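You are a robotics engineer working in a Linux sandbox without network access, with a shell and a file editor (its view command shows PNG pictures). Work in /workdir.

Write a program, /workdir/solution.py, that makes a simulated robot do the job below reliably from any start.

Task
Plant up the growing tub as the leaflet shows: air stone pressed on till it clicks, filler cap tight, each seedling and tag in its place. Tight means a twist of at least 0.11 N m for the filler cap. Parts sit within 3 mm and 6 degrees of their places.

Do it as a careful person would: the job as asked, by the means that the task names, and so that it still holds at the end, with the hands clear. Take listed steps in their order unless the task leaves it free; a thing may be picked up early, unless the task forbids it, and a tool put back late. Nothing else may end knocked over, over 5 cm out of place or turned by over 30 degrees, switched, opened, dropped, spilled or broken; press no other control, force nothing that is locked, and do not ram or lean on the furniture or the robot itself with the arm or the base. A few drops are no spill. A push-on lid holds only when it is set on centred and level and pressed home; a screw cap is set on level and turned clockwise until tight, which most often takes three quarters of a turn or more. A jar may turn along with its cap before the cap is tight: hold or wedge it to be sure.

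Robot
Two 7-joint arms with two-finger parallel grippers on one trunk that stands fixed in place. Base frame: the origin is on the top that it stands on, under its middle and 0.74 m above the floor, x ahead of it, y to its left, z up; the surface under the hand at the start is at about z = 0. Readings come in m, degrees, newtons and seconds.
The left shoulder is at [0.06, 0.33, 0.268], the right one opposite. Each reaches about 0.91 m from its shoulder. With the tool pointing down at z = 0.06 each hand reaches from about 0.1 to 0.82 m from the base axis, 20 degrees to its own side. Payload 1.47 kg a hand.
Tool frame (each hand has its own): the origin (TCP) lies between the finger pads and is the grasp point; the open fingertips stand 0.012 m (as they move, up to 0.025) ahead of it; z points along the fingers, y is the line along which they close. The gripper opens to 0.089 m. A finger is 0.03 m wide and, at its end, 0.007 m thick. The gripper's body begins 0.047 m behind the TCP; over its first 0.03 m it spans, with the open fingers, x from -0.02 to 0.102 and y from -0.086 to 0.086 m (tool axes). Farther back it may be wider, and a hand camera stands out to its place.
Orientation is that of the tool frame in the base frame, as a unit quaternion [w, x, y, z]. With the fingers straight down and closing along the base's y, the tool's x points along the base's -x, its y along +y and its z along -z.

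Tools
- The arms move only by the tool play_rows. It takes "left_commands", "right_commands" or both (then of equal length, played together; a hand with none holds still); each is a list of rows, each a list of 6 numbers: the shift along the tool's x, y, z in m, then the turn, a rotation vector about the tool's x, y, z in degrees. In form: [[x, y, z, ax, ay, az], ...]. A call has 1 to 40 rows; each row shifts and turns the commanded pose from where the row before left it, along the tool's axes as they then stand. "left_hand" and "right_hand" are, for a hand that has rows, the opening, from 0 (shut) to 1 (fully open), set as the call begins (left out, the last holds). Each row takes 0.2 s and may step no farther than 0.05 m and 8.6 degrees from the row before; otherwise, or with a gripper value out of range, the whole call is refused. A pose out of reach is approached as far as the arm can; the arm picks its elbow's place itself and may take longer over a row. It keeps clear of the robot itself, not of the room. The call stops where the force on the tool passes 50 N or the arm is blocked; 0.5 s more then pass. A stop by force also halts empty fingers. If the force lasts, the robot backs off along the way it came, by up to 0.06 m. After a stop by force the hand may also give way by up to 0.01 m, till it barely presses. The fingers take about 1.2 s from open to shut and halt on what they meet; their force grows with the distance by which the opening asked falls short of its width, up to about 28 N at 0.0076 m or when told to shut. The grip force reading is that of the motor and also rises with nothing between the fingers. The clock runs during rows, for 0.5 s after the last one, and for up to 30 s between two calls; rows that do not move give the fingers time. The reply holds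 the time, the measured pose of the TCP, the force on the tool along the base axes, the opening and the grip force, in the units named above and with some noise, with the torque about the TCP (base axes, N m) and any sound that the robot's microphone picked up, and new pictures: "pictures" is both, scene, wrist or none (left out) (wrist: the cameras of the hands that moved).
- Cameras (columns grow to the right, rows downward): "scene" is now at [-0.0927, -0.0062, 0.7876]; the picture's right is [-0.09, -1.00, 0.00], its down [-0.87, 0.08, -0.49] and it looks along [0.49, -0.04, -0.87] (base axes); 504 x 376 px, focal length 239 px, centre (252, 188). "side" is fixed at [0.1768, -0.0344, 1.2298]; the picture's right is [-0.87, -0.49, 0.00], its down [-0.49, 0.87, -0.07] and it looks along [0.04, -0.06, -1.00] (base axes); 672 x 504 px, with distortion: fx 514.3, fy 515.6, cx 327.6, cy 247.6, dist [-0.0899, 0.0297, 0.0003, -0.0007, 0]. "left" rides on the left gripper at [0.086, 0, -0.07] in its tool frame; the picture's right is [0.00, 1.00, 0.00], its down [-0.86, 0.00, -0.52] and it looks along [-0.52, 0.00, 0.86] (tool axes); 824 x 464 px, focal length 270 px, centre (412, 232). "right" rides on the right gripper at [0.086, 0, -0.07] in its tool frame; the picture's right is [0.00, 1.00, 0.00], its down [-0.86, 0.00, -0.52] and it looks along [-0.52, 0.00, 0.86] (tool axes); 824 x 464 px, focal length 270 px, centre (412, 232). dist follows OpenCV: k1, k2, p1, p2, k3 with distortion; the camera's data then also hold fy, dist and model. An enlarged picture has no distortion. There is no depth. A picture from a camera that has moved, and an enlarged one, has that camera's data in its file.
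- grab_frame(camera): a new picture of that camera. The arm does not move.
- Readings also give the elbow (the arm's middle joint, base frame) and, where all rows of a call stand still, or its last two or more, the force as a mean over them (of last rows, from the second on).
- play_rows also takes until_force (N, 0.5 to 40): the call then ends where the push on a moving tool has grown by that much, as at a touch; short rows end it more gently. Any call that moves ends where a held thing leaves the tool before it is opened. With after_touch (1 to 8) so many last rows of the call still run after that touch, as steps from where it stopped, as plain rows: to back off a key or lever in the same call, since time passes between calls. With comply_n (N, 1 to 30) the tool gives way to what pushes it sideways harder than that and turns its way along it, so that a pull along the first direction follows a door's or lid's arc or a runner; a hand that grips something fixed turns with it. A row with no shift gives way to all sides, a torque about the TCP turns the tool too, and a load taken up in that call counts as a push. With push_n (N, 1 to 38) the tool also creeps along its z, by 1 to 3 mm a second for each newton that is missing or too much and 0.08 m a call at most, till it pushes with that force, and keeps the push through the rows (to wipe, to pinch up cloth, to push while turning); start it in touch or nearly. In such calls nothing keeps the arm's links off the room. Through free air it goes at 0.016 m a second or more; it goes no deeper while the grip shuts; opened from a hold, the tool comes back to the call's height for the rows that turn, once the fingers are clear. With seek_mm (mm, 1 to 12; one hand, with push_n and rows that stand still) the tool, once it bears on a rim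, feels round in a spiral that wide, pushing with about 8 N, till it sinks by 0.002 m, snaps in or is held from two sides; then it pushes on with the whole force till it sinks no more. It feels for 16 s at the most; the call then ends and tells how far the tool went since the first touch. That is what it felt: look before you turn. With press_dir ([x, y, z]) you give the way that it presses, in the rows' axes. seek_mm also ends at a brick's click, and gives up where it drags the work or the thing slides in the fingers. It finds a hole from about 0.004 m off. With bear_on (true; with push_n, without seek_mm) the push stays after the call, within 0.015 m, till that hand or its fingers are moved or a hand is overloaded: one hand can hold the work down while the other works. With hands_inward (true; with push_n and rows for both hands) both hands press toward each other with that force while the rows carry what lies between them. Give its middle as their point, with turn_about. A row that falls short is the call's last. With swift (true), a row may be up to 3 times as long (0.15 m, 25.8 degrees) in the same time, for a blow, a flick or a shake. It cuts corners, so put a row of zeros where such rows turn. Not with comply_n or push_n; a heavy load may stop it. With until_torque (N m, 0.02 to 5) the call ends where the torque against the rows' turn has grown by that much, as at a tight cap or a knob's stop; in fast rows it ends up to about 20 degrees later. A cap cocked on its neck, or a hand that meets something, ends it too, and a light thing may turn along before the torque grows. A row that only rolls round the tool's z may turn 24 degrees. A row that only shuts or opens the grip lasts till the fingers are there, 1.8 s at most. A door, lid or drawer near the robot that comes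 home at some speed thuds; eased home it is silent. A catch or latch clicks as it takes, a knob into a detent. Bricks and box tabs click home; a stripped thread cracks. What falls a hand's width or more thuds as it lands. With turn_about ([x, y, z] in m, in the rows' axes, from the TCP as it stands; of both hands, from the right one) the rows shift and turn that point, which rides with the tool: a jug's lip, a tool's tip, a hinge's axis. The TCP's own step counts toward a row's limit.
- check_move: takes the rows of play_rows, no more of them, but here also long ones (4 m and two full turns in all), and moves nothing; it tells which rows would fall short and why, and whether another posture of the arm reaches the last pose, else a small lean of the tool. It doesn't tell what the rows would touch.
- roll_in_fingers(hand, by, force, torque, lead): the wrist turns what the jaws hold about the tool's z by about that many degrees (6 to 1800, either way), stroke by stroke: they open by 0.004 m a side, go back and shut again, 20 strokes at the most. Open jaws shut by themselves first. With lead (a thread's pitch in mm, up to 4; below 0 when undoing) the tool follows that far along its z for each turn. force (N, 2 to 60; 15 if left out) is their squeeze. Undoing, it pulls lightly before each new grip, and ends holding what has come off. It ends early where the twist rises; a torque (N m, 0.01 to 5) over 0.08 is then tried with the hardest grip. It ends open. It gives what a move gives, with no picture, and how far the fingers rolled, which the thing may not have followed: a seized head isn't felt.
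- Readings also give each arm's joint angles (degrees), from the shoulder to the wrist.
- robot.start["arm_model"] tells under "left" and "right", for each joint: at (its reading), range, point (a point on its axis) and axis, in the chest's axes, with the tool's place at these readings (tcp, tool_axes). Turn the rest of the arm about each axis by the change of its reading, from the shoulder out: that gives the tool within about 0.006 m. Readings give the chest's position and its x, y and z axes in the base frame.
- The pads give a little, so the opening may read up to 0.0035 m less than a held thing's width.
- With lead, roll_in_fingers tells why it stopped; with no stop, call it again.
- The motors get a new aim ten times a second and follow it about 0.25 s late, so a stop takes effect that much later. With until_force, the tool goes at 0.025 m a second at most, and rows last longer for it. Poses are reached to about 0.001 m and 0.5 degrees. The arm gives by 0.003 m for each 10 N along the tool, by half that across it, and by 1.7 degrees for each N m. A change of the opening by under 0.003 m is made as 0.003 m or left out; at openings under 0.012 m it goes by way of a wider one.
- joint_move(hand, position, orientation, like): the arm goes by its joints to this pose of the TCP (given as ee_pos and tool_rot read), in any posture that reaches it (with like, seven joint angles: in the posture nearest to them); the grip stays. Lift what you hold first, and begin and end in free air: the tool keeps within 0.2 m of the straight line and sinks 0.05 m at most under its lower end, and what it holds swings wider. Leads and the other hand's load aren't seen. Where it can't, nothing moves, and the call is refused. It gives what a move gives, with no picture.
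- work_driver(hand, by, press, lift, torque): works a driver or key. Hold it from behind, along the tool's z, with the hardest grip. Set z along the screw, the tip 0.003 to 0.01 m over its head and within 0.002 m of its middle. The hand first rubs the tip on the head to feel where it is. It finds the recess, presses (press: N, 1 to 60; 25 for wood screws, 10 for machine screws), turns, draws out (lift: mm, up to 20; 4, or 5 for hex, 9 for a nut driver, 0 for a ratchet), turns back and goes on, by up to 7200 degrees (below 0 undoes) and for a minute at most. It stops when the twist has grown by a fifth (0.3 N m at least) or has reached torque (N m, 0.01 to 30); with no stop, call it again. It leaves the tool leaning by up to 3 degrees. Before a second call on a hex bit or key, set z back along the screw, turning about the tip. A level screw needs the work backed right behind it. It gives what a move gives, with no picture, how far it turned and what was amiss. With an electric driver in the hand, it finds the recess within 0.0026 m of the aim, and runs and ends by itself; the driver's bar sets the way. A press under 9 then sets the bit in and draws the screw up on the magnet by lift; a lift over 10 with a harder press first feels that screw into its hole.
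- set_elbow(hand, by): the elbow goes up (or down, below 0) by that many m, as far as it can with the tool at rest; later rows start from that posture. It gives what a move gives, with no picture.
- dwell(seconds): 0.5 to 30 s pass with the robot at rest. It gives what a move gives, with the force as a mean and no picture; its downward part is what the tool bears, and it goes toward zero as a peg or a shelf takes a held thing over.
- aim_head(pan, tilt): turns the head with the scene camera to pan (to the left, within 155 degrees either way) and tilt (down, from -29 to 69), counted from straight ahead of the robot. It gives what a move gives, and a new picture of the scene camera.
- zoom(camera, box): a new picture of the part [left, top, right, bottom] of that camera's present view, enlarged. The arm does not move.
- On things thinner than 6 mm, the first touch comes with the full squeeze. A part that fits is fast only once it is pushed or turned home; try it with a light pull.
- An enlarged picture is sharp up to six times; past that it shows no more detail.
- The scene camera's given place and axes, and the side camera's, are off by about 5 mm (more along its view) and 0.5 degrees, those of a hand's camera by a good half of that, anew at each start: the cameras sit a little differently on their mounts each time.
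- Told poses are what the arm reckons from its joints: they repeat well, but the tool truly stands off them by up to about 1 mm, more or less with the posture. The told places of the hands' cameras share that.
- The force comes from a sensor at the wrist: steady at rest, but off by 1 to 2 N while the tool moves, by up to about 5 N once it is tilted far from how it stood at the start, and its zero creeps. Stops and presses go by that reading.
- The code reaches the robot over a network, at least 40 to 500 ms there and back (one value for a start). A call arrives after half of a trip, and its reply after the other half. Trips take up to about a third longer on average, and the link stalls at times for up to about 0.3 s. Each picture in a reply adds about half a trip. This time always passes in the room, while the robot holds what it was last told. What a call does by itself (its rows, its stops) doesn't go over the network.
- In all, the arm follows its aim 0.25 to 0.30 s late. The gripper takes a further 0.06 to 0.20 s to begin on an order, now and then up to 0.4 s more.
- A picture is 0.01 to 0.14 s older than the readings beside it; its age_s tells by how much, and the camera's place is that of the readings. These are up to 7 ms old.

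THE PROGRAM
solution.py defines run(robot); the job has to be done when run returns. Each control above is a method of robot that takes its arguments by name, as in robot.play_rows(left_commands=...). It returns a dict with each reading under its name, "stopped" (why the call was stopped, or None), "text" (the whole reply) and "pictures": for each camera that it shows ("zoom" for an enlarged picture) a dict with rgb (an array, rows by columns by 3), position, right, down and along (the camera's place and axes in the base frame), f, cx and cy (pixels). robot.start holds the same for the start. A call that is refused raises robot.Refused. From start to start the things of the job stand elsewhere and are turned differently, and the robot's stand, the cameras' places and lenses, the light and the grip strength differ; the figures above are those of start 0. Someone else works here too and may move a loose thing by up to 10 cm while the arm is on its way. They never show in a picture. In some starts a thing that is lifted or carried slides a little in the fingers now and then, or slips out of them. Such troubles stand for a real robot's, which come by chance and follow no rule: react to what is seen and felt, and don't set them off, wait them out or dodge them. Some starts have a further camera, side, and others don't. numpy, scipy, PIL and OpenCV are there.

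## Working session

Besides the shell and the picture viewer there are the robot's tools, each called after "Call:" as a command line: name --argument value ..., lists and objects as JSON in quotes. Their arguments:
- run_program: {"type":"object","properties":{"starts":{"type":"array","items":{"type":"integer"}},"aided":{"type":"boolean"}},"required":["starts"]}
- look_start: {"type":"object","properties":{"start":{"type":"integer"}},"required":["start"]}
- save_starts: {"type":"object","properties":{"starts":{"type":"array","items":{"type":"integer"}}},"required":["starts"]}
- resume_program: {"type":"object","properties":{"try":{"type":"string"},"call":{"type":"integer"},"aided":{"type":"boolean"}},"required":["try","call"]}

Start 0 reads:
t: 0.0
left_ee_pos: [0.4911, -0.0169, 0.3358]
left_tool_rot: [0.0, 0.0, 1.0, 0.0]
left_contact_force: [0.0, 0.0, 0.0]
left_ft_torque: [0.0, 0.0, 0.0]
left_finger_gap: 0.0888
left_grip_force: 0.0
left_joint angles: [29.4, 15.9, 11.7, 79.5, -3.2, 84.9, -139.1]
left_elbow: [0.168, 0.2571, 0.5361]
right_ee_pos: [0.3959, -0.3914, 0.359]
right_tool_rot: [0.0, 0.0, 1.0, 0.001]
right_contact_force: [0.0, 0.0, 0.0]
right_ft_torque: [0.0, 0.0, 0.0]
right_finger_gap: 0.0888
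right_grip_force: 0.1
right_joint angles: [-57.6, -33.4, 33.4, 119.7, 17.8, 89.3, 151.0]
right_elbow: [0.017, -0.2089, 0.5371]
chest position: [-0.0, 0.0, 0.2682]
chest axes: [[1.0, 0.0, 0.0], [0.0, 1.0, 0.0], [0.0, 0.0, 1.0]]
head pan, tilt: [-5.3, 60.7]
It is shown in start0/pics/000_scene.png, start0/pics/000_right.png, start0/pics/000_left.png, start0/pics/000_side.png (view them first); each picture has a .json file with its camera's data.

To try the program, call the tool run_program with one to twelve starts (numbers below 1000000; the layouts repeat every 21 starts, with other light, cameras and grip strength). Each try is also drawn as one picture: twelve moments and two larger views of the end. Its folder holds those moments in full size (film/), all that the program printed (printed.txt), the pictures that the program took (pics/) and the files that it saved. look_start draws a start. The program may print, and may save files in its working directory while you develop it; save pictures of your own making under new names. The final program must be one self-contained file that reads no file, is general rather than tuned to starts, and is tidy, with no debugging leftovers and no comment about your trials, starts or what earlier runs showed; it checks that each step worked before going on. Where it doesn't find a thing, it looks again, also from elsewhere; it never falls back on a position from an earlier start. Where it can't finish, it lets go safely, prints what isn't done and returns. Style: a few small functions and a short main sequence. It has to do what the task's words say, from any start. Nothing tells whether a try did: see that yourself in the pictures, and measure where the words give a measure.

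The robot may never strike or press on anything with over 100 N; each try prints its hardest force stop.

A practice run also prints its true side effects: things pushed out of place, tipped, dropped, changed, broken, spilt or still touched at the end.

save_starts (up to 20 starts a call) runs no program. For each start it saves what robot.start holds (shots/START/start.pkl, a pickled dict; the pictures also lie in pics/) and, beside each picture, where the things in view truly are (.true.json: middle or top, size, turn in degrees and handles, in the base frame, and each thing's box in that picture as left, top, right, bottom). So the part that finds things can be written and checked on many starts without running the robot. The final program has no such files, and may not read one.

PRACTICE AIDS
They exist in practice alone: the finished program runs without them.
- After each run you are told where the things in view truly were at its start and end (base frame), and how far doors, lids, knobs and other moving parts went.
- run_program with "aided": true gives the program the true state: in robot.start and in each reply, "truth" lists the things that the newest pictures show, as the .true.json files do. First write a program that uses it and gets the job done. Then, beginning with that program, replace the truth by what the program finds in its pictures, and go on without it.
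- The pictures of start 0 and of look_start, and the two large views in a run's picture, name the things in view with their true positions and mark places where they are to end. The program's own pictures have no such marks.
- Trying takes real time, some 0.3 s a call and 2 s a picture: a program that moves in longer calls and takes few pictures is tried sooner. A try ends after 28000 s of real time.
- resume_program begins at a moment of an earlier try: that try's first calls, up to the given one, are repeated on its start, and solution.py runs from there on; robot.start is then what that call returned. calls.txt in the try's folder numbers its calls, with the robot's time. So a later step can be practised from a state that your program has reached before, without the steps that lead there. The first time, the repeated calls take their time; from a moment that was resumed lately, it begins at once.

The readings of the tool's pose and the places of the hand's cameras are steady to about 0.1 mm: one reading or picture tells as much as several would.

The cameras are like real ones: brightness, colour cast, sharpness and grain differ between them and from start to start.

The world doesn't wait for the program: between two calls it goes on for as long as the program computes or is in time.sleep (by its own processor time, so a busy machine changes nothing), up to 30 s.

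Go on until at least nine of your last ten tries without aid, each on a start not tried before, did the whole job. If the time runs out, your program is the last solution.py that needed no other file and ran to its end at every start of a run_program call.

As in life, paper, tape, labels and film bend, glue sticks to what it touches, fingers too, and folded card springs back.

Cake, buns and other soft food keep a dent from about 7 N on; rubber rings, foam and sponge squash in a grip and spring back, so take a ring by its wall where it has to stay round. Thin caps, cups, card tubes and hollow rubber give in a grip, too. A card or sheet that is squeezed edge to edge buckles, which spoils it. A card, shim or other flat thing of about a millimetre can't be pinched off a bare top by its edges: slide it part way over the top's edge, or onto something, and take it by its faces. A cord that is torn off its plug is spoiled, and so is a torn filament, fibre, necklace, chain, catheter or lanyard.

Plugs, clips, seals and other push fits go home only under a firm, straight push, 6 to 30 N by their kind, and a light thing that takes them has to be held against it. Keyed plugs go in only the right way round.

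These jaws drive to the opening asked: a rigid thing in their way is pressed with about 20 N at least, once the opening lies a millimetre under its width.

```bash
cd /workdir; ls -laR . | head -50; for f in start0/pics/*.json; do echo $f; cat $f; echo; done; nproc; free -g; python3 -V
```

```text
.:
total 16
drwxr-xr-x  4 agent agent 4096 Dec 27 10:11 .
drwxr-xr-x 22 root  root  4096 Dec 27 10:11 ..
drwxr-xr-x  2 agent agent 4096 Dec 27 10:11 pics
drwxr-xr-x  3 agent agent 4096 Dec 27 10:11 start0

./pics:
total 8
drwxr-xr-x 2 agent agent 4096 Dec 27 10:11 .
drwxr-xr-x 4 agent agent 4096 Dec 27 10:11 ..

./start0:
total 12
drwxr-xr-x 3 agent agent 4096 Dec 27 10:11 .
drwxr-xr-x 4 agent agent 4096 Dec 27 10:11 ..
drwxr-xr-x 2 agent agent 4096 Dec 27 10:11 pics

./start0/pics:
total 1784
drwxr-xr-x 2 agent agent   4096 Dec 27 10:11 .
drwxr-xr-x 3 agent agent   4096 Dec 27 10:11 ..
-rw-r--r-- 1 agent agent    198 Jan  1  1970 000_left.json
-rw-r--r-- 1 agent agent 473622 Jan  1  1970 000_left.png
-rw-r--r-- 1 agent agent    196 Jan  1  1970 000_right.json
-rw-r--r-- 1 agent agent 530581 Jan  1  1970 000_right.png
-rw-r--r-- 1 agent agent    198 Jan  1  1970 000_scene.json
-rw-r--r-- 1 agent agent 295243 Jan  1  1970 000_scene.png
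-rw-r--r-- 1 agent agent    279 Jan  1  1970 000_side.json
-rw-r--r-- 1 agent agent 492657 Jan  1  1970 000_side.png
start0/pics/000_left.json
{"position": [0.4049, -0.0166, 0.4058], "right": [0.0004, 1.0, -0.0001], "down": [0.8566, -0.0003, 0.5159], "along": [0.5159, -0.0003, -0.8566], "f": 270.3, "cx": 412.0, "cy": 232.0, "age_s": 0.109}
start0/pics/000_right.json
{"position": [0.3097, -0.3919, 0.4296], "right": [0.0005, 1.0, 0.0018], "down": [0.8565, -0.0013, 0.5163], "along": [0.5163, 0.0013, -0.8565], "f": 270.3, "cx": 412.0, "cy": 232.0, "age_s": 0.103}
start0/pics/000_scene.json
{"position": [-0.0927, -0.0062, 0.7876], "right": [-0.0918, -0.9958, 0.0], "down": [-0.8684, 0.08, -0.4894], "along": [0.4874, -0.0449, -0.872], "f": 238.8, "cx": 252.0, "cy": 188.0, "age_s": 0.112}
start0/pics/000_side.json
{"position": [0.1768, -0.0344, 1.2298], "right": [-0.8712, -0.4909, 0.0], "down": [-0.4896, 0.8689, -0.0725], "along": [0.0356, -0.0632, -0.9974], "f": 514.3, "cx": 327.6, "cy": 247.6, "fy": 515.6, "dist": [-0.0899, 0.0297, 0.0003, -0.0007, 0], "model": "radial", "age_s": 0.109}
2
               total        used        free      shared  buff/cache   available
Mem:               3           0           3           0           0           3
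Swap:              0           0           0
Python 3.13.15
```

View /workdir/start0/pics/000_scene.png

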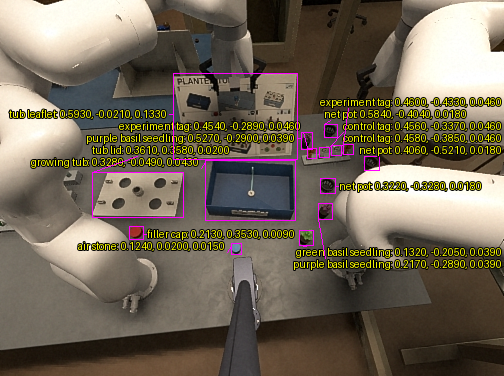

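View /workdir/start0/pics/000_right.png

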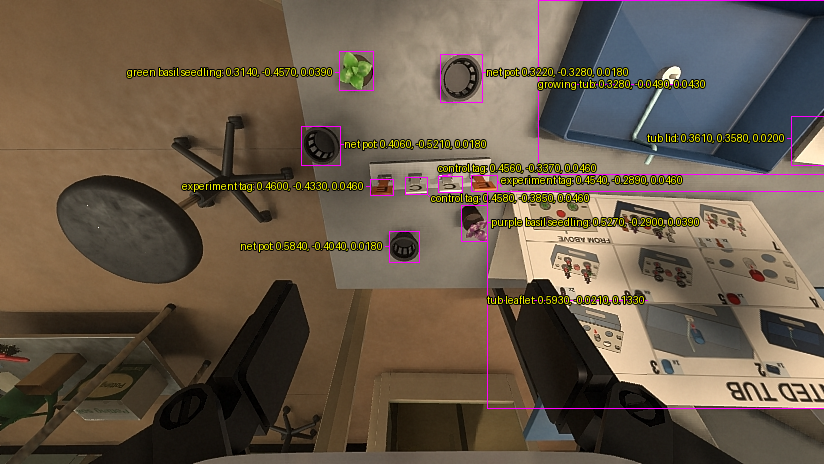

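View /workdir/start0/pics/000_left.png

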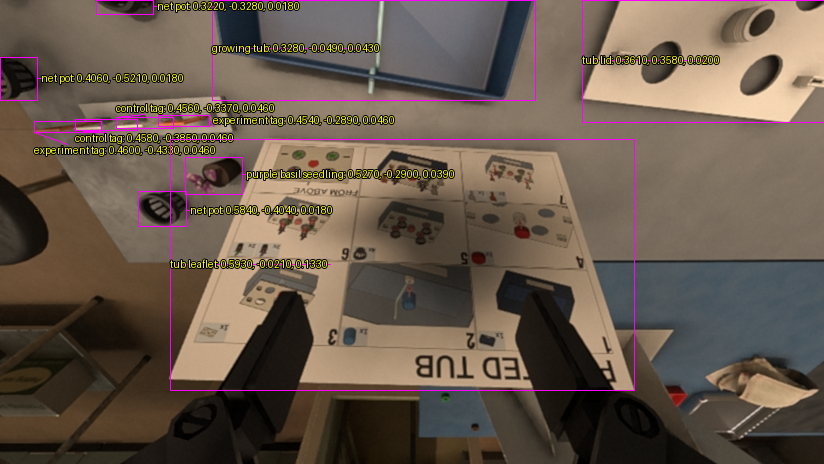

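View /workdir/start0/pics/000_side.png

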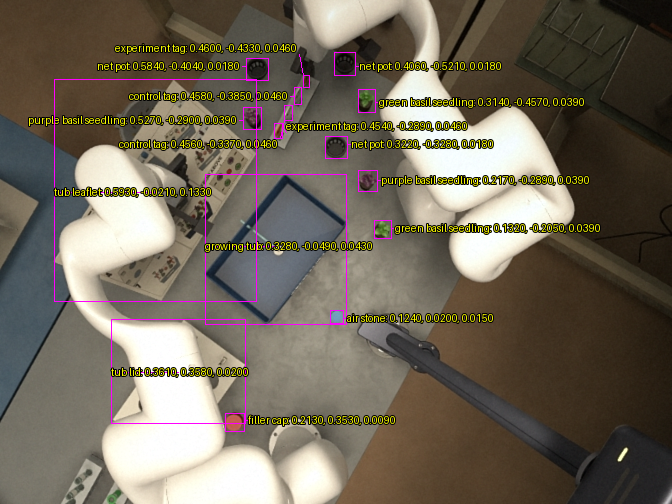

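Call:
save_starts --starts '[0,1,2,3,4,5,6,7,8,9,10,11,12,13,14,15,16,17,18,19]'

```text
shots/0: start.pkl, pics/000_scene.true.json, pics/000_right.true.json, pics/000_left.true.json, pics/000_side.true.json
shots/1: start.pkl, pics/000_scene.true.json, pics/000_right.true.json, pics/000_left.true.json, pics/000_side.true.json
shots/2: start.pkl, pics/000_scene.true.json, pics/000_right.true.json, pics/000_left.true.json, pics/000_side.true.json
shots/3: start.pkl, pics/000_scene.true.json, pics/000_right.true.json, pics/000_left.true.json, pics/000_side.true.json
shots/4: start.pkl, pics/000_scene.true.json, pics/000_right.true.json, pics/000_left.true.json, pics/000_side.true.json
shots/5: start.pkl, pics/000_scene.true.json, pics/000_right.true.json, pics/000_left.true.json, pics/000_side.true.json
shots/6: start.pkl, pics/000_scene.true.json, pics/000_right.true.json, pics/000_left.true.json, pics/000_side.true.json
shots/7: start.pkl, pics/000_scene.true.json, pics/000_right.true.json, pics/000_left.true.json, pics/000_side.true.json
shots/8: start.pkl, pics/000_scene.true.json, pics/000_right.true.json, pics/000_left.true.json, pics/000_side.true.json
shots/9: start.pkl, pics/000_scene.true.json, pics/000_right.true.json, pics/000_left.true.json, pics/000_side.true.json
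shots/10: start.pkl, pics/000_scene.true.json, pics/000_right.true.json, pics/000_left.true.json, pics/000_side.true.json
shots/11: start.pkl, pics/000_scene.true.json, pics/000_right.true.json, pics/000_left.true.json, pics/000_side.true.json
shots/12: start.pkl, pics/000_scene.true.json, pics/000_right.true.json, pics/000_left.true.json, pics/000_side.true.json
shots/13: start.pkl, pics/000_scene.true.json, pics/000_right.true.json, pics/000_left.true.json, pics/000_side.true.json
shots/14: start.pkl, pics/000_scene.true.json, pics/000_right.true.json, pics/000_left.true.json, pics/000_side.true.json
shots/15: start.pkl, pics/000_scene.true.json, pics/000_right.true.json, pics/000_left.true.json, pics/000_side.true.json
shots/16: start.pkl, pics/000_scene.true.json, pics/000_right.true.json, pics/000_left.true.json, pics/000_side.true.json
shots/17: start.pkl, pics/000_scene.true.json, pics/000_right.true.json, pics/000_left.true.json, pics/000_side.true.json
shots/18: start.pkl, pics/000_scene.true.json, pics/000_right.true.json, pics/000_left.true.json, pics/000_side.true.json
shots/19: start.pkl, pics/000_scene.true.json, pics/000_right.true.json, pics/000_left.true.json, pics/000_side.true.json
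```

Call:
save_starts --starts '[20,21,22,42]'

```text
shots/20: start.pkl, pics/000_scene.true.json, pics/000_right.true.json, pics/000_left.true.json, pics/000_side.true.json
shots/21: start.pkl, pics/000_scene.true.json, pics/000_right.true.json, pics/000_left.true.json, pics/000_side.true.json
shots/22: start.pkl, pics/000_scene.true.json, pics/000_right.true.json, pics/000_left.true.json, pics/000_side.true.json
shots/42: start.pkl, pics/000_scene.true.json, pics/000_right.true.json, pics/000_left.true.json, pics/000_side.true.json
```

```bash
cd /workdir; ls shots/0 shots/0/pics; for c in scene right left side; do cat shots/0/pics/000_$c.true.json; echo; done; python3 -c "
import pickle
s=pickle.load(open('shots/0/start.pkl','rb'))
for k,v in s.items():
    if k=='pictures':
        for c,p in v.items(): print(c,{a:(b if a!='rgb' else b.shape) for a,b in p.items()})
    else: print(k,':',v)
"; pip list 2>/dev/null
```

```text
shots/0:
pics
start.pkl

shots/0/pics:
000_left.json
000_left.png
000_left.true.json
000_right.json
000_right.png
000_right.true.json
000_scene.json
000_scene.png
000_scene.true.json
000_side.json
000_side.png
000_side.true.json
{"time_s": 0.0, "things": [{"name": "growing tub", "centre": [0.328, -0.049, 0.043], "size": [0.29, 0.196, 0.085], "yaw": -99.0, "tilt": 0, "foot_top_z": [0.0, 0.085], "box": [205, 160, 295, 220]}, {"name": "tub lid", "centre": [0.361, 0.358, 0.02], "size": [0.29, 0.18, 0.04], "yaw": -96.0, "tilt": 0, "foot_top_z": [0.0, 0.04], "box": [92, 172, 183, 217]}, {"name": "green basil seedling", "centre": [0.132, -0.205, 0.039], "size": [0.035, 0.035, 0.078], "yaw": -134.0, "tilt": 0, "foot_top_z": [0.0, 0.078], "box": [299, 230, 313, 245]}, {"name": "control tag", "centre": [0.458, -0.385, 0.046], "size": [0.03, 0.002, 0.068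], "yaw": -88.0, "tilt": 0, "foot_top_z": [0.012, 0.08], "box": [331, 145, 341, 155]}, {"name": "net pot", "centre": [0.322, -0.328, 0.018], "size": [0.052, 0.049, 0.036], "yaw": -133.0, "tilt": 0, "foot_top_z": [0.0, 0.036], "box": [320, 178, 335, 193]}, {"name": "green basil seedling", "centre": [0.314, -0.457, 0.039], "size": [0.035, 0.035, 0.078], "yaw": 106.0, "tilt": 0, "foot_top_z": [0.0, 0.078]}, {"name": "experiment tag", "centre": [0.454, -0.289, 0.046], "size": [0.03, 0.002, 0.068], "yaw": -88.0, "tilt": 0, "foot_top_z": [0.012, 0.08], "box": [307, 148, 316, 158]}, {"name": "net pot", "centre": [0.406, -0.521, 0.018], "size": [0.052, 0.049, 0.036], "yaw": -78.0, "tilt": 0, "foot_top_z": [0.0, 0.036], "box": [364, 156, 379, 170]}, {"name": "purple basil seedling", "centre": [0.527, -0.29, 0.039], "size": [0.035, 0.035, 0.078], "yaw": 132.0, "tilt": 0, "foot_top_z": [0.0, 0.078], "box": [301, 132, 312, 149]}, {"name": "control tag", "centre": [0.456, -0.337, 0.046], "size": [0.03, 0.002, 0.068], "yaw": -88.0, "tilt": 0, "foot_top_z": [0.012, 0.08], "box": [319, 147, 329, 157]}, {"name": "net pot", "centre": [0.584, -0.404, 0.018], "size": [0.052, 0.049, 0.036], "yaw": 109.0, "tilt": 0, "foot_top_z": [0.0, 0.036], "box": [324, 124, 337, 137]}, {"name": "purple basil seedling", "centre": [0.217, -0.289, 0.039], "size": [0.035, 0.035, 0.078], "yaw": -162.0, "tilt": 0, "foot_top_z": [0.0, 0.078], "box": [318, 203, 332, 219]}, {"name": "experiment tag", "centre": [0.46, -0.433, 0.046], "size": [0.03, 0.002, 0.068], "yaw": -88.0, "tilt": 0, "foot_top_z": [0.012, 0.08], "box": [343, 144, 353, 154]}, {"name": "air stone", "centre": [0.124, 0.02, 0.015], "size": [0.029, 0.029, 0.03], "yaw": 170.0, "tilt": 0, "foot_top_z": [0.0, 0.03], "box": [231, 243, 241, 254]}, {"name":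 "filler cap", "centre": [0.213, 0.353, 0.009], "size": [0.04, 0.04, 0.018], "yaw": -175.0, "tilt": 0, "foot_top_z": [0.0, 0.018], "box": [129, 226, 143, 239]}, {"name": "tub leaflet", "centre": [0.593, -0.021, 0.133], "size": [0.42, 0.193, 0.265], "yaw": -93.0, "tilt": 0, "foot_top_z": [0.0, 0.265], "box": [173, 73, 297, 159]}]}
{"time_s": 0.0, "things": [{"name": "growing tub", "centre": [0.328, -0.049, 0.043], "size": [0.29, 0.196, 0.085], "yaw": -99.0, "tilt": 0, "foot_top_z": [0.0, 0.085], "box": [538, 0, 824, 174]}, {"name": "tub lid", "centre": [0.361, 0.358, 0.02], "size": [0.29, 0.18, 0.04], "yaw": -96.0, "tilt": 0, "foot_top_z": [0.0, 0.04], "box": [791, 116, 824, 165]}, {"name": "green basil seedling", "centre": [0.132, -0.205, 0.039], "size": [0.035, 0.035, 0.078], "yaw": -134.0, "tilt": 0, "foot_top_z": [0.0, 0.078]}, {"name": "control tag", "centre": [0.458, -0.385, 0.046], "size": [0.03, 0.002, 0.068], "yaw": -88.0, "tilt": 0, "foot_top_z": [0.012, 0.08], "box": [405, 177, 427, 194]}, {"name": "net pot", "centre": [0.322, -0.328, 0.018], "size": [0.052, 0.049, 0.036], "yaw": -133.0, "tilt": 0, "foot_top_z": [0.0, 0.036], "box": [440, 54, 482, 102]}, {"name": "green basil seedling", "centre": [0.314, -0.457, 0.039], "size": [0.035, 0.035, 0.078], "yaw": 106.0, "tilt": 0, "foot_top_z": [0.0, 0.078], "box": [339, 51, 373, 90]}, {"name": "experiment tag", "centre": [0.454, -0.289, 0.046], "size": [0.03, 0.002, 0.068], "yaw": -88.0, "tilt": 0, "foot_top_z": [0.012, 0.08], "box": [471, 175, 497, 191]}, {"name": "net pot", "centre": [0.406, -0.521, 0.018], "size": [0.052, 0.049, 0.036], "yaw": -78.0, "tilt": 0, "foot_top_z": [0.0, 0.036], "box": [301, 126, 340, 165]}, {"name": "purple basil seedling", "centre": [0.527, -0.29, 0.039], "size": [0.035, 0.035, 0.078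], "yaw": 132.0, "tilt": 0, "foot_top_z": [0.0, 0.078], "box": [461, 205, 487, 241]}, {"name": "control tag", "centre": [0.456, -0.337, 0.046], "size": [0.03, 0.002, 0.068], "yaw": -88.0, "tilt": 0, "foot_top_z": [0.012, 0.08], "box": [438, 176, 462, 192]}, {"name": "net pot", "centre": [0.584, -0.404, 0.018], "size": [0.052, 0.049, 0.036], "yaw": 109.0, "tilt": 0, "foot_top_z": [0.0, 0.036], "box": [389, 231, 419, 262]}, {"name": "purple basil seedling", "centre": [0.217, -0.289, 0.039], "size": [0.035, 0.035, 0.078], "yaw": -162.0, "tilt": 0, "foot_top_z": [0.0, 0.078]}, {"name": "experiment tag", "centre": [0.46, -0.433, 0.046], "size": [0.03, 0.002, 0.068], "yaw": -88.0, "tilt": 0, "foot_top_z": [0.012, 0.08], "box": [370, 179, 393, 195]}, {"name": "air stone", "centre": [0.124, 0.02, 0.015], "size": [0.029, 0.029, 0.03], "yaw": 170.0, "tilt": 0, "foot_top_z": [0.0, 0.03]}, {"name": "filler cap", "centre": [0.213, 0.353, 0.009], "size": [0.04, 0.04, 0.018], "yaw": -175.0, "tilt": 0, "foot_top_z": [0.0, 0.018]}, {"name": "tub leaflet", "centre": [0.593, -0.021, 0.133], "size": [0.42, 0.193, 0.265], "yaw": -93.0, "tilt": 0, "foot_top_z": [0.0, 0.265], "box": [487, 191, 824, 408]}]}
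{"time_s": 0.0, "things": [{"name": "growing tub", "centre": [0.328, -0.049, 0.043], "size": [0.29, 0.196, 0.085], "yaw": -99.0, "tilt": 0, "foot_top_z": [0.0, 0.085], "box": [212, 0, 535, 100]}, {"name": "tub lid", "centre": [0.361, 0.358, 0.02], "size": [0.29, 0.18, 0.04], "yaw": -96.0, "tilt": 0, "foot_top_z": [0.0, 0.04], "box": [582, 0, 824, 122]}, {"name": "green basil seedling", "centre": [0.132, -0.205, 0.039], "size": [0.035, 0.035, 0.078], "yaw": -134.0, "tilt": 0, "foot_top_z": [0.0, 0.078]}, {"name": "control tag", "centre": [0.458, -0.385, 0.046], "size": [0.03, 0.002, 0.068], "yaw": -88.0, "tilt": 0, "foot_top_z": [0.012, 0.08], "box": [75, 119, 137, 130]}, {"name": "net pot", "centre": [0.322, -0.328, 0.018], "size": [0.052, 0.049, 0.036], "yaw": -133.0, "tilt": 0, "foot_top_z": [0.0, 0.036], "box": [96, 0, 153, 14]}, {"name": "green basil seedling", "centre": [0.314, -0.457, 0.039], "size": [0.035, 0.035, 0.078], "yaw": 106.0, "tilt": 0, "foot_top_z": [0.0, 0.078]}, {"name": "experiment tag", "centre": [0.454, -0.289, 0.046], "size": [0.03, 0.002, 0.068], "yaw": -88.0, "tilt": 0, "foot_top_z": [0.012, 0.08], "box": [158, 115, 209, 126]}, {"name": "net pot", "centre": [0.406, -0.521, 0.018], "size": [0.052, 0.049, 0.036], "yaw": -78.0, "tilt": 0, "foot_top_z": [0.0, 0.036], "box": [0, 57, 37, 100]}, {"name": "purple basil seedling", "centre": [0.527, -0.29, 0.039], "size": [0.035, 0.035, 0.078], "yaw": 132.0, "tilt": 0, "foot_top_z": [0.0, 0.078], "box": [185, 157, 242, 194]}, {"name": "control tag", "centre": [0.456, -0.337, 0.046], "size": [0.03, 0.002, 0.068], "yaw": -88.0, "tilt": 0, "foot_top_z": [0.012, 0.08], "box": [116, 117, 173, 128]}, {"name": "net pot", "centre": [0.584, -0.404, 0.018], "size": [0.052, 0.049, 0.036], "yaw": 109.0, "tilt": 0, "foot_top_z":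 [0.0, 0.036], "box": [138, 191, 186, 226]}, {"name": "purple basil seedling", "centre": [0.217, -0.289, 0.039], "size": [0.035, 0.035, 0.078], "yaw": -162.0, "tilt": 0, "foot_top_z": [0.0, 0.078]}, {"name": "experiment tag", "centre": [0.46, -0.433, 0.046], "size": [0.03, 0.002, 0.068], "yaw": -88.0, "tilt": 0, "foot_top_z": [0.012, 0.08], "box": [34, 121, 101, 132]}, {"name": "air stone", "centre": [0.124, 0.02, 0.015], "size": [0.029, 0.029, 0.03], "yaw": 170.0, "tilt": 0, "foot_top_z": [0.0, 0.03]}, {"name": "filler cap", "centre": [0.213, 0.353, 0.009], "size": [0.04, 0.04, 0.018], "yaw": -175.0, "tilt": 0, "foot_top_z": [0.0, 0.018]}, {"name": "tub leaflet", "centre": [0.593, -0.021, 0.133], "size": [0.42, 0.193, 0.265], "yaw": -93.0, "tilt": 0, "foot_top_z": [0.0, 0.265], "box": [170, 139, 634, 390]}]}
{"time_s": 0.0, "things": [{"name": "growing tub", "centre": [0.328, -0.049, 0.043], "size": [0.29, 0.196, 0.085], "yaw": -99.0, "tilt": 0, "foot_top_z": [0.0, 0.085], "box": [205, 174, 346, 324]}, {"name": "tub lid", "centre": [0.361, 0.358, 0.02], "size": [0.29, 0.18, 0.04], "yaw": -96.0, "tilt": 0, "foot_top_z": [0.0, 0.04], "box": [111, 319, 245, 423]}, {"name": "green basil seedling", "centre": [0.132, -0.205, 0.039], "size": [0.035, 0.035, 0.078], "yaw": -134.0, "tilt": 0, "foot_top_z": [0.0, 0.078], "box": [374, 220, 391, 238]}, {"name": "control tag", "centre": [0.458, -0.385, 0.046], "size": [0.03, 0.002, 0.068], "yaw": -88.0, "tilt": 0, "foot_top_z": [0.012, 0.08], "box": [294, 87, 301, 104]}, {"name": "net pot", "centre": [0.322, -0.328, 0.018], "size": [0.052, 0.049, 0.036], "yaw": -133.0, "tilt": 0, "foot_top_z": [0.0, 0.036], "box": [325, 136, 347, 158]}, {"name": "green basil seedling", "centre": [0.314, -0.457, 0.039], "size": [0.035, 0.035, 0.078],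 "yaw": 106.0, "tilt": 0, "foot_top_z": [0.0, 0.078], "box": [358, 89, 375, 112]}, {"name": "experiment tag", "centre": [0.454, -0.289, 0.046], "size": [0.03, 0.002, 0.068], "yaw": -88.0, "tilt": 0, "foot_top_z": [0.012, 0.08], "box": [274, 123, 282, 138]}, {"name": "net pot", "centre": [0.406, -0.521, 0.018], "size": [0.052, 0.049, 0.036], "yaw": -78.0, "tilt": 0, "foot_top_z": [0.0, 0.036], "box": [334, 52, 355, 75]}, {"name": "purple basil seedling", "centre": [0.527, -0.29, 0.039], "size": [0.035, 0.035, 0.078], "yaw": 132.0, "tilt": 0, "foot_top_z": [0.0, 0.078], "box": [243, 107, 261, 129]}, {"name": "control tag", "centre": [0.456, -0.337, 0.046], "size": [0.03, 0.002, 0.068], "yaw": -88.0, "tilt": 0, "foot_top_z": [0.012, 0.08], "box": [284, 105, 292, 120]}, {"name": "net pot", "centre": [0.584, -0.404, 0.018], "size": [0.052, 0.049, 0.036], "yaw": 109.0, "tilt": 0, "foot_top_z": [0.0, 0.036], "box": [246, 58, 268, 80]}, {"name": "purple basil seedling", "centre": [0.217, -0.289, 0.039], "size": [0.035, 0.035, 0.078], "yaw": -162.0, "tilt": 0, "foot_top_z": [0.0, 0.078], "box": [358, 170, 377, 191]}, {"name": "experiment tag", "centre": [0.46, -0.433, 0.046], "size": [0.03, 0.002, 0.068], "yaw": -88.0, "tilt": 0, "foot_top_z": [0.012, 0.08], "box": [303, 75, 309, 87]}, {"name": "air stone", "centre": [0.124, 0.02, 0.015], "size": [0.029, 0.029, 0.03], "yaw": 170.0, "tilt": 0, "foot_top_z": [0.0, 0.03], "box": [330, 310, 343, 323]}, {"name": "filler cap", "centre": [0.213, 0.353, 0.009], "size": [0.04, 0.04, 0.018], "yaw": -175.0, "tilt": 0, "foot_top_z": [0.0, 0.018], "box": [225, 413, 244, 431]}, {"name": "tub leaflet", "centre": [0.593, -0.021, 0.133], "size": [0.42, 0.193, 0.265], "yaw": -93.0, "tilt": 0, "foot_top_z": [0.0, 0.265], "box": [54, 79, 256, 301]}]}
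stopped : None
text : t: 0.0
left_ee_pos: [0.4911, -0.0169, 0.3358]
left_tool_rot: [0.0, 0.0, 1.0, 0.0]
left_contact_force: [0.0, 0.0, 0.0]
left_ft_torque: [0.0, 0.0, 0.0]
left_finger_gap: 0.0888
left_grip_force: 0.0
left_joint angles: [29.4, 15.9, 11.7, 79.5, -3.2, 84.9, -139.1]
left_elbow: [0.168, 0.2571, 0.5361]
right_ee_pos: [0.3959, -0.3914, 0.359]
right_tool_rot: [0.0, 0.0, 1.0, 0.001]
right_contact_force: [0.0, 0.0, 0.0]
right_ft_torque: [0.0, 0.0, 0.0]
right_finger_gap: 0.0888
right_grip_force: 0.1
right_joint angles: [-57.6, -33.4, 33.4, 119.7, 17.8, 89.3, 151.0]
right_elbow: [0.017, -0.2089, 0.5371]
chest position: [-0.0, 0.0, 0.2682]
chest axes: [[1.0, 0.0, 0.0], [0.0, 1.0, 0.0], [0.0, 0.0, 1.0]]
head pan, tilt: [-5.3, 60.7]
t : 0.0
left_ee_pos : [0.4911, -0.0169, 0.3358]
left_tool_rot : [0.0, 0.0, 1.0, 0.0]
left_contact_force : [0.0, 0.0, 0.0]
left_ft_torque : [0.0, 0.0, 0.0]
left_finger_gap : 0.0888
left_grip_force : 0.0
left_joint angles : [29.4, 15.9, 11.7, 79.5, -3.2, 84.9, -139.1]
left_elbow : [0.168, 0.2571, 0.5361]
right_ee_pos : [0.3959, -0.3914, 0.359]
right_tool_rot : [0.0, 0.0, 1.0, 0.001]
right_contact_force : [0.0, 0.0, 0.0]
right_ft_torque : [0.0, 0.0, 0.0]
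right_finger_gap : 0.0888
right_grip_force : 0.1
right_joint angles : [-57.6, -33.4, 33.4, 119.7, 17.8, 89.3, 151.0]
right_elbow : [0.017, -0.2089, 0.5371]
chest position : [-0.0, 0.0, 0.2682]
chest axes : [[1.0, 0.0, 0.0], [0.0, 1.0, 0.0], [0.0, 0.0, 1.0]]
head pan, tilt : [-5.3, 60.7]
scene {'position': array([-0.0927, -0.0062,  0.7876]), 'right': array([-0.0918, -0.9958,  0.    ]), 'down': array([-0.8684,  0.08  , -0.4894]), 'along': array([ 0.4874, -0.0449, -0.872 ]), 'f': 238.8, 'cx': 252.0, 'cy': 188.0, 'age_s': 0.112, 'rgb': (376, 504, 3)}
right {'position': array([ 0.3097, -0.3919,  0.4296]), 'right': array([5.0e-04, 1.0e+00, 1.8e-03]), 'down': array([ 0.8565, -0.0013,  0.5163]), 'along': array([ 0.5163,  0.0013, -0.8565]), 'f': 270.3, 'cx': 412.0, 'cy': 232.0, 'age_s': 0.103, 'rgb': (464, 824, 3)}
left {'position': array([ 0.4049, -0.0166,  0.4058]), 'right': array([ 4.e-04,  1.e+00, -1.e-04]), 'down': array([ 8.566e-01, -3.000e-04,  5.159e-01]), 'along': array([ 5.159e-01, -3.000e-04, -8.566e-01]), 'f': 270.3, 'cx': 412.0, 'cy': 232.0, 'age_s': 0.109, 'rgb': (464, 824, 3)}
side {'position': array([ 0.1768, -0.0344,  1.2298]), 'right': array([-0.8712, -0.4909,  0.    ]), 'down': array([-0.4896,  0.8689, -0.0725]), 'along': array([ 0.0356, -0.0632, -0.9974]), 'f': 514.3, 'cx': 327.6, 'cy': 247.6, 'fy': 515.6, 'dist': array([-0.0899,  0.0297,  0.0003, -0.0007,  0.    ]), 'model': 'radial', 'age_s': 0.109, 'rgb': (504, 672, 3)}
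arm_model : {'left': {'at': [29.37, 15.88, 11.66, 79.53, -3.19, 84.92, -139.12], 'range': [[-175.0, 175.0], [-116.0, 118.0], [-175.0, 175.0], [-3.0, 181.0], [-175.0, 175.0], [-95.0, 178.0], [-175.0, 175.0]], 'point': [[0.06, 0.33, 0.0], [0.06, 0.33, 0.0], [0.1299, 0.2907, 0.2819], [0.1678, 0.2572, 0.2678], [0.4337, 0.0326, 0.3145], [0.4337, 0.0326, 0.3145], [0.4912, -0.0171, 0.2175]], 'axis': [[0.0, 0.0, -1.0], [0.4904, 0.8715, 0.0], [-0.2385, 0.1342, -0.9618], [0.6498, 0.7581, -0.0553], [-0.7531, 0.6519, 0.0887], [0.6545, 0.756, 0.0002], [0.0, -0.0003, 1.0]], 'slides': [False, False, False, False, False, False, False], 'tcp': [0.4911, -0.017, 0.0677], 'tool_axes': [[-1.0, 0.0002, 0.0001], [0.0002, 1.0, 0.0003], [0.0, 0.0003, -1.0]]}, 'right': {'at': [-57.57, -33.45, 33.4, 119.69, 17.77, 89.26, 151.0], 'range': [[-175.0, 175.0], [-116.0, 118.0], [-175.0, 175.0], [-3.0, 181.0], [-175.0, 175.0], [-95.0, 178.0], [-175.0, 175.0]], 'point': [[0.06, -0.33, 0.0], [0.06, -0.33, 0.0], [-0.0266, -0.1937, 0.2445], [0.0174, -0.2091, 0.2687], [0.3292, -0.355, 0.3379], [0.3292, -0.355, 0.3379], [0.3957, -0.3916, 0.2408]], 'axis': [[0.0, 0.0, 1.0], [0.844, 0.5363, 0.0], [-0.2956, 0.4652, 0.8344], [0.4583, 0.8354, -0.3034], [0.8746, -0.4847, -0.0135], [0.4847, 0.8747, 0.0019], [0.0004, 0.0019, -1.0]], 'slides': [False, False, False, False, False, False, False], 'tcp': [0.3958, -0.3914, 0.091], 'tool_axes': [[-1.0, -0.0001, -0.0004], [-0.0001, 1.0, 0.0019], [0.0004, 0.0019, -1.0]]}}
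```

```bash
cd /workdir; mkdir -p tmp; cat > tmp/overview.py <<'E'
import pickle, json, glob, numpy as np, cv2
from PIL import Image
ims=[]
for s in list(range(23))+[42]:
    st=pickle.load(open(f'shots/{s}/start.pkl','rb'))
    th={}
    for f in glob.glob(f'shots/{s}/pics/*.true.json'):
        for t in json.load(open(f))['things']:
            th[(t['name'],tuple(t['centre']))]=t
    print('start',s,'L',st['left_ee_pos'],'R',st['right_ee_pos'],'head',st['head pan, tilt'],'cams',{c:round(p['f']) for c,p in st['pictures'].items()}, 'chest', st['chest position'])
    for k in sorted(th):
        t=th[k]
        print('   ',t['name'][:12].ljust(12),t['centre'],t['size'],t['yaw'],t['tilt']) if s in (1,2,3,21) else None
    im=st['pictures']['scene']['rgb'].copy()
    cv2.putText(im,str(s),(5,25),0,0.9,(255,255,0),2)
    ims.append(im)
for j in range(2):
    g=np.vstack([np.hstack(ims[j*12+i*3:j*12+i*3+3]) for i in range(4)])
    Image.fromarray(g).save(f'tmp/scenes{j}.png')
E
python3 tmp/overview.py
```

```text
start 0 L [0.4911, -0.0169, 0.3358] R [0.3959, -0.3914, 0.359] head [-5.3, 60.7] cams {'scene': 239, 'right': 270, 'left': 270, 'side': 514} chest [-0.0, 0.0, 0.2682]Traceback (most recent call last):
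  File "/workdir/tmp/overview.py", line 10, in <module>
    print('start',s,'L',st['left_ee_pos'],'R',st['right_ee_pos'],'head',st['head pan, tilt'],'cams',{c:round(p['f']) for c,p in st['pictures'].items()}, 'chest', st['chest position'])
                                                                        ~~^^^^^^^^^^^^^^^^^^
KeyError: 'head pan, tilt'
```

View /workdir/tmp/scenes0.png

```text
The path /workdir/tmp/scenes0.png does not exist. Please provide a valid path.
```

View /workdir/tmp/scenes1.png

```text
The path /workdir/tmp/scenes1.png does not exist. Please provide a valid path.
```

```bash
cd /workdir; sed -i "s/st\['head pan, tilt'\]/st.get('head pan, tilt')/; s/st\['chest position'\]/st.get('chest position')/" tmp/overview.py; python3 tmp/overview.py; python3 -c "
import pickle
s=pickle.load(open('shots/1/start.pkl','rb'))
print(s['text']); print(s.keys())
for c,p in s['pictures'].items(): print(c,{a:(b if a!='rgb' else b.shape) for a,b in p.items()})"
```

```text
start 0 L [0.4911, -0.0169, 0.3358] R [0.3959, -0.3914, 0.359] head [-5.3, 60.7] cams {'scene': 239, 'right': 270, 'left': 270, 'side': 514} chest [-0.0, 0.0, 0.2682]
start 1 L [0.4566, -0.0732, 0.2359] R [0.0684, -0.7304, 0.3179] head None cams {'scene': 377, 'right': 270, 'left': 270, 'side': 464} chest [0.0001, 0.0001, 0.2681]
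    air stone    [0.271, 0.11, 0.015] [0.029, 0.029, 0.03] -100.0 0
    control tag  [0.455, -0.674, 0.046] [0.03, 0.002, 0.068] -90.0 0
    control tag  [0.455, -0.626, 0.046] [0.03, 0.002, 0.068] -90.0 0
    experiment t [0.455, -0.722, 0.046] [0.03, 0.002, 0.068] -90.0 0
    experiment t [0.455, -0.578, 0.046] [0.03, 0.002, 0.068] -90.0 0
    filler cap   [0.095, 0.033, 0.009] [0.04, 0.04, 0.018] 100.0 0
    green basil  [0.185, -0.608, 0.039] [0.035, 0.035, 0.078] -156.0 0
    green basil  [0.293, -0.707, 0.039] [0.035, 0.035, 0.078] -35.0 0
    growing tub  [0.336, -0.268, 0.043] [0.29, 0.196, 0.085] 68.0 0
    net pot      [0.098, -0.44, 0.018] [0.052, 0.049, 0.036] 131.0 0
    net pot      [0.206, -0.792, 0.018] [0.052, 0.049, 0.036] 145.0 0
    net pot      [0.323, -0.622, 0.018] [0.052, 0.049, 0.036] 157.0 0
    net pot      [0.359, -0.498, 0.018] [0.052, 0.049, 0.036] -101.0 0
    purple basil [0.103, -0.713, 0.039] [0.035, 0.035, 0.078] -120.0 0
    purple basil [0.624, -0.613, 0.039] [0.035, 0.035, 0.078] -85.0 0
    tub lid      [0.471, 0.109, 0.02] [0.29, 0.18, 0.04] -62.0 0
start 2 L [0.4624, 0.0147, 0.2997] R [0.4118, -0.4189, 0.293] head None cams {'scene': 405, 'right': 270, 'left': 270, 'side': 518} chest [0.0, 0.0, 0.268]
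    air stone    [0.255, 0.253, 0.015] [0.029, 0.029, 0.03] 107.0 0
    control tag  [0.455, -0.374, 0.046] [0.03, 0.002, 0.068] -90.0 0
    control tag  [0.455, -0.326, 0.046] [0.03, 0.002, 0.068] -90.0 0
    experiment t [0.455, -0.422, 0.046] [0.03, 0.002, 0.068] -90.0 0
    experiment t [0.455, -0.278, 0.046] [0.03, 0.002, 0.068] -90.0 0
    filler cap   [0.165, 0.256, 0.009] [0.04, 0.04, 0.018] -153.0 0
    green basil  [0.264, -0.385, 0.039] [0.035, 0.035, 0.078] 26.0 0
    green basil  [0.334, -0.163, 0.039] [0.035, 0.035, 0.078] -154.0 0
    growing tub  [0.332, 0.065, 0.043] [0.29, 0.196, 0.085] -171.0 0
    net pot      [0.162, -0.231, 0.018] [0.052, 0.049, 0.036] -148.0 0
    net pot      [0.176, -0.354, 0.018] [0.052, 0.049, 0.036] 7.0 0
    net pot      [0.193, -0.115, 0.018] [0.052, 0.049, 0.036] 179.0 0
    net pot      [0.357, -0.243, 0.018] [0.052, 0.049, 0.036] 84.0 0
    purple basil [0.397, -0.318, 0.039] [0.035, 0.035, 0.078] -28.0 0
    purple basil [0.633, -0.319, 0.039] [0.035, 0.035, 0.078] 118.0 0
    tub lid      [0.414, 0.385, 0.02] [0.29, 0.18, 0.04] -178.0 0
start 3 L [0.3884, -0.0522, 0.2781] R [0.0683, -0.7302, 0.2891] head None cams {'scene': 424, 'right': 270, 'left': 270, 'side': 632} chest [-0.0, 0.0001, 0.2679]
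    air stone    [0.229, -0.004, 0.015] [0.029, 0.029, 0.03] 135.0 0
    control tag  [0.389, -0.63, 0.046] [0.03, 0.002, 0.068] -61.0 0
    control tag  [0.413, -0.672, 0.046] [0.03, 0.002, 0.068] -61.0 0
    experiment t [0.366, -0.588, 0.046] [0.03, 0.002, 0.068] -61.0 0
    experiment t [0.436, -0.714, 0.046] [0.03, 0.002, 0.068] -61.0 0
    filler cap   [0.049, -0.149, 0.009] [0.04, 0.04, 0.018] -123.0 0
    green basil  [0.192, -0.682, 0.039] [0.035, 0.035, 0.078] -75.0 0
    green basil  [0.288, -0.605, 0.039] [0.035, 0.035, 0.078] -164.0 0
    growing tub  [0.312, -0.239, 0.043] [0.29, 0.196, 0.085] 176.0 0
    net pot      [0.032, -0.566, 0.018] [0.052, 0.049, 0.036] -82.0 0
    net pot      [0.062, -0.779, 0.018] [0.052, 0.049, 0.036] -116.0 0
    net pot      [0.369, -0.445, 0.018] [0.052, 0.049, 0.036] 76.0 0
    net pot      [0.523, -0.737, 0.018] [0.052, 0.049, 0.036] 129.0 0
    purple basil [0.262, -0.388, 0.039] [0.035, 0.035, 0.078] -135.0 0
    purple basil [0.568, -0.572, 0.039] [0.035, 0.035, 0.078] -143.0 0
    tub lid      [0.391, 0.065, 0.02] [0.29, 0.18, 0.04] -93.0 0
start 4 L [0.4103, 0.2132, 0.326] R [0.3537, -0.1698, 0.3261] head None cams {'scene': 516, 'right': 270, 'left': 270, 'side': 597} chest [-0.0001, 0.0001, 0.2681]
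start 5 L [0.3882, -0.0532, 0.3242] R [0.067, -0.624, 0.3508] head None cams {'scene': 367, 'right': 270, 'left': 270, 'side': 632} chest [-0.0, 0.0, 0.268]
start 6 L [0.3862, 0.0646, 0.3277] R [0.3639, -0.2856, 0.3595] head [8.7, 64.5] cams {'scene': 243, 'right': 270, 'left': 270, 'side': 454} chest [0.0, 0.0001, 0.2678]
start 7 L [0.4612, -0.0295, 0.3059] R [0.0683, -0.7304, 0.3642] head None cams {'scene': 362, 'right': 270, 'left': 270, 'side': 561} chest [-0.0001, 0.0, 0.2681]
start 8 L [0.463, -0.0005, 0.3251] R [0.0661, -0.624, 0.3091] head None cams {'scene': 381, 'right': 270, 'left': 270, 'side': 581} chest [0.0001, 0.0001, 0.268]
start 9 L [0.3868, -0.0604, 0.2999] R [0.1529, -0.6087, 0.3216] head None cams {'scene': 418, 'right': 270, 'left': 270, 'side': 601} chest [0.0001, -0.0, 0.2678]
start 10 L [0.4627, -0.016, 0.2609] R [0.3932, -0.4232, 0.346] head [3.9, 63.9] cams {'scene': 253, 'right': 270, 'left': 270, 'side': 426} chest [-0.0, -0.0, 0.268]
start 11 L [0.4573, -0.0738, 0.2351] R [0.0683, -0.7306, 0.3051] head None cams {'scene': 516, 'right': 270, 'left': 270, 'side': 632} chest [-0.0, 0.0001, 0.2677]
start 12 L [0.3894, -0.0369, 0.2854] R [0.0684, -0.7305, 0.2788] head [-24.6, 62.1] cams {'scene': 245, 'right': 270, 'left': 270, 'side': 373} chest [0.0, 0.0001, 0.2679]
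start 13 L [0.4626, -0.0101, 0.3511] R [0.43, -0.5052, 0.325] head None cams {'scene': 429, 'right': 270, 'left': 270, 'side': 585} chest [-0.0, 0.0001, 0.268]
start 14 L [0.3896, -0.037, 0.2997] R [0.0684, -0.7304, 0.348] head None cams {'scene': 376, 'right': 270, 'left': 270, 'side': 606} chest [-0.0003, 0.0001, 0.2679]
start 15 L [0.463, -0.002, 0.3023] R [0.3439, -0.4404, 0.3646] head None cams {'scene': 516, 'right': 270, 'left': 270, 'side': 619} chest [0.0, 0.0, 0.2678]
start 16 L [0.3728, 0.1192, 0.3518] R [0.4034, -0.2264, 0.3259] head None cams {'scene': 338, 'right': 270, 'left': 270, 'side': 632} chest [-0.0001, -0.0001, 0.2679]
start 17 L [0.3808, 0.0924, 0.3584] R [0.4103, -0.3325, 0.3114] head None cams {'scene': 380, 'right': 270, 'left': 270, 'side': 593} chest [-0.0001, 0.0002, 0.268]
start 18 L [0.3717, 0.1227, 0.3363] R [0.4052, -0.2229, 0.2796] head [7.1, 62.7] cams {'scene': 190, 'right': 270, 'left': 270, 'side': 563} chest [-0.0, 0.0, 0.268]
start 19 L [0.463, -0.0035, 0.2925] R [0.0681, -0.7304, 0.3026] head None cams {'scene': 399, 'right': 270, 'left': 270, 'side': 632} chest [-0.0001, 0.0, 0.268]
start 20 L [0.4223, 0.1894, 0.3094] R [0.4006, -0.2313, 0.2784] head [10.4, 64.0] cams {'scene': 244, 'right': 270, 'left': 270, 'side': 457} chest [0.0001, -0.0001, 0.2678]
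start 21 L [0.4622, -0.022, 0.2857] R [0.3813, -0.5148, 0.3104] head [-5.8, 61.3] cams {'scene': 230, 'right': 270, 'left': 270, 'side': 505} chest [-0.0, 0.0, 0.2681]
    air stone    [0.124, 0.02, 0.015] [0.029, 0.029, 0.03] 170.0 0
    control tag  [0.456, -0.337, 0.046] [0.03, 0.002, 0.068] -88.0 0
    control tag  [0.458, -0.385, 0.046] [0.03, 0.002, 0.068] -88.0 0
    experiment t [0.454, -0.289, 0.046] [0.03, 0.002, 0.068] -88.0 0
    experiment t [0.46, -0.433, 0.046] [0.03, 0.002, 0.068] -88.0 0
    filler cap   [0.213, 0.353, 0.009] [0.04, 0.04, 0.018] -175.0 0
    green basil  [0.132, -0.205, 0.039] [0.035, 0.035, 0.078] -134.0 0
    green basil  [0.314, -0.457, 0.039] [0.035, 0.035, 0.078] 106.0 0
    growing tub  [0.328, -0.049, 0.043] [0.29, 0.196, 0.085] -99.0 0
    net pot      [0.138, -0.503, 0.018] [0.052, 0.049, 0.036] -137.0 0
    net pot      [0.322, -0.328, 0.018] [0.052, 0.049, 0.036] -133.0 0
    net pot      [0.406, -0.521, 0.018] [0.052, 0.049, 0.036] -78.0 0
    net pot      [0.584, -0.404, 0.018] [0.052, 0.049, 0.036] 109.0 0
    purple basil [0.217, -0.289, 0.039] [0.035, 0.035, 0.078] -162.0 0
    purple basil [0.527, -0.29, 0.039] [0.035, 0.035, 0.078] 132.0 0
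    tub lid      [0.361, 0.358, 0.02] [0.29, 0.18, 0.04] -96.0 0
start 22 L [0.3842, -0.0761, 0.3621] R [0.0681, -0.7303, 0.3429] head None cams {'scene': 316, 'right': 270, 'left': 270, 'side': 632} chest [0.0001, -0.0001, 0.268]
start 42 L [0.462, -0.0305, 0.2966] R [0.4085, -0.4937, 0.2856] head [-3.5, 60.8] cams {'scene': 229, 'right': 270, 'left': 270, 'side': 540} chest [0.0001, 0.0, 0.2679]
t: 0.0
left_ee_pos: [0.4566, -0.0732, 0.2359]
left_tool_rot: [0.0, 0.0, 1.0, 0.0]
left_contact_force: [0.0, 0.0, 0.0]
left_ft_torque: [0.0, 0.0, 0.0]
left_finger_gap: 0.0889
left_grip_force: 0.1
left_joint angles: [36.4, 18.5, 10.7, 92.2, -3.6, 69.6, -132.2]
left_elbow: [0.1692, 0.2381, 0.5291]
right_ee_pos: [0.0684, -0.7304, 0.3179]
right_tool_rot: [0.0, 0.0, 1.0, 0.0]
right_contact_force: [0.0, 0.0, 0.0]
right_ft_torque: [0.0, 0.0, 0.0]
right_finger_gap: 0.0889
right_grip_force: 0.0
right_joint angles: [-79.6, -15.5, -8.0, 118.0, -2.2, 77.3, 93.1]
right_elbow: [0.048, -0.3041, 0.5642]
chest position: [0.0001, 0.0001, 0.2681]
chest axes: [[1.0, 0.0, 0.0], [0.0, 1.0, 0.0], [0.0, 0.0, 1.0]]
dict_keys(['stopped', 'text', 't', 'left_ee_pos', 'left_tool_rot', 'left_contact_force', 'left_ft_torque', 'left_finger_gap', 'left_grip_force', 'left_joint angles', 'left_elbow', 'right_ee_pos', 'right_tool_rot', 'right_contact_force', 'right_ft_torque', 'right_finger_gap', 'right_grip_force', 'right_joint angles', 'right_elbow', 'chest position', 'chest axes', 'pictures', 'arm_model'])
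scene {'position': array([ 1.0884, -0.5701,  0.8862]), 'right': array([0.387 , 0.9221, 0.    ]), 'down': array([ 0.684 , -0.2871, -0.6707]), 'along': array([-0.6184,  0.2595, -0.7418]), 'f': 376.9, 'cx': 252.0, 'cy': 188.0, 'age_s': 0.109, 'rgb': (376, 504, 3)}
right {'position': array([-0.0176, -0.73  ,  0.3889]), 'right': array([-6.0e-04,  1.0e+00, -1.2e-03]), 'down': array([0.8553, 0.0012, 0.5181]), 'along': array([ 5.181e-01, -7.000e-04, -8.553e-01]), 'f': 270.3, 'cx': 412.0, 'cy': 232.0, 'age_s': 0.092, 'rgb': (464, 824, 3)}
left {'position': array([ 0.3702, -0.0734,  0.3062]), 'right': array([ 6.e-04,  1.e+00, -4.e-04]), 'down': array([ 8.552e-01, -3.000e-04,  5.183e-01]), 'along': array([ 5.183e-01, -6.000e-04, -8.552e-01]), 'f': 270.3, 'cx': 412.0, 'cy': 232.0, 'age_s': 0.12, 'rgb': (464, 824, 3)}
side {'position': array([-0.0411, -0.4227,  1.2739]), 'right': array([ 0.0911, -0.9958,  0.    ]), 'down': array([-0.9748, -0.0891, -0.2045]), 'along': array([ 0.2036,  0.0186, -0.9789]), 'f': 464.3, 'cx': 327.6, 'cy': 247.6, 'fy': 465.5, 'dist': array([-0.0899,  0.0297,  0.0003, -0.0007,  0.    ]), 'model': 'radial', 'age_s': 0.095, 'rgb': (504, 672, 3)}
```

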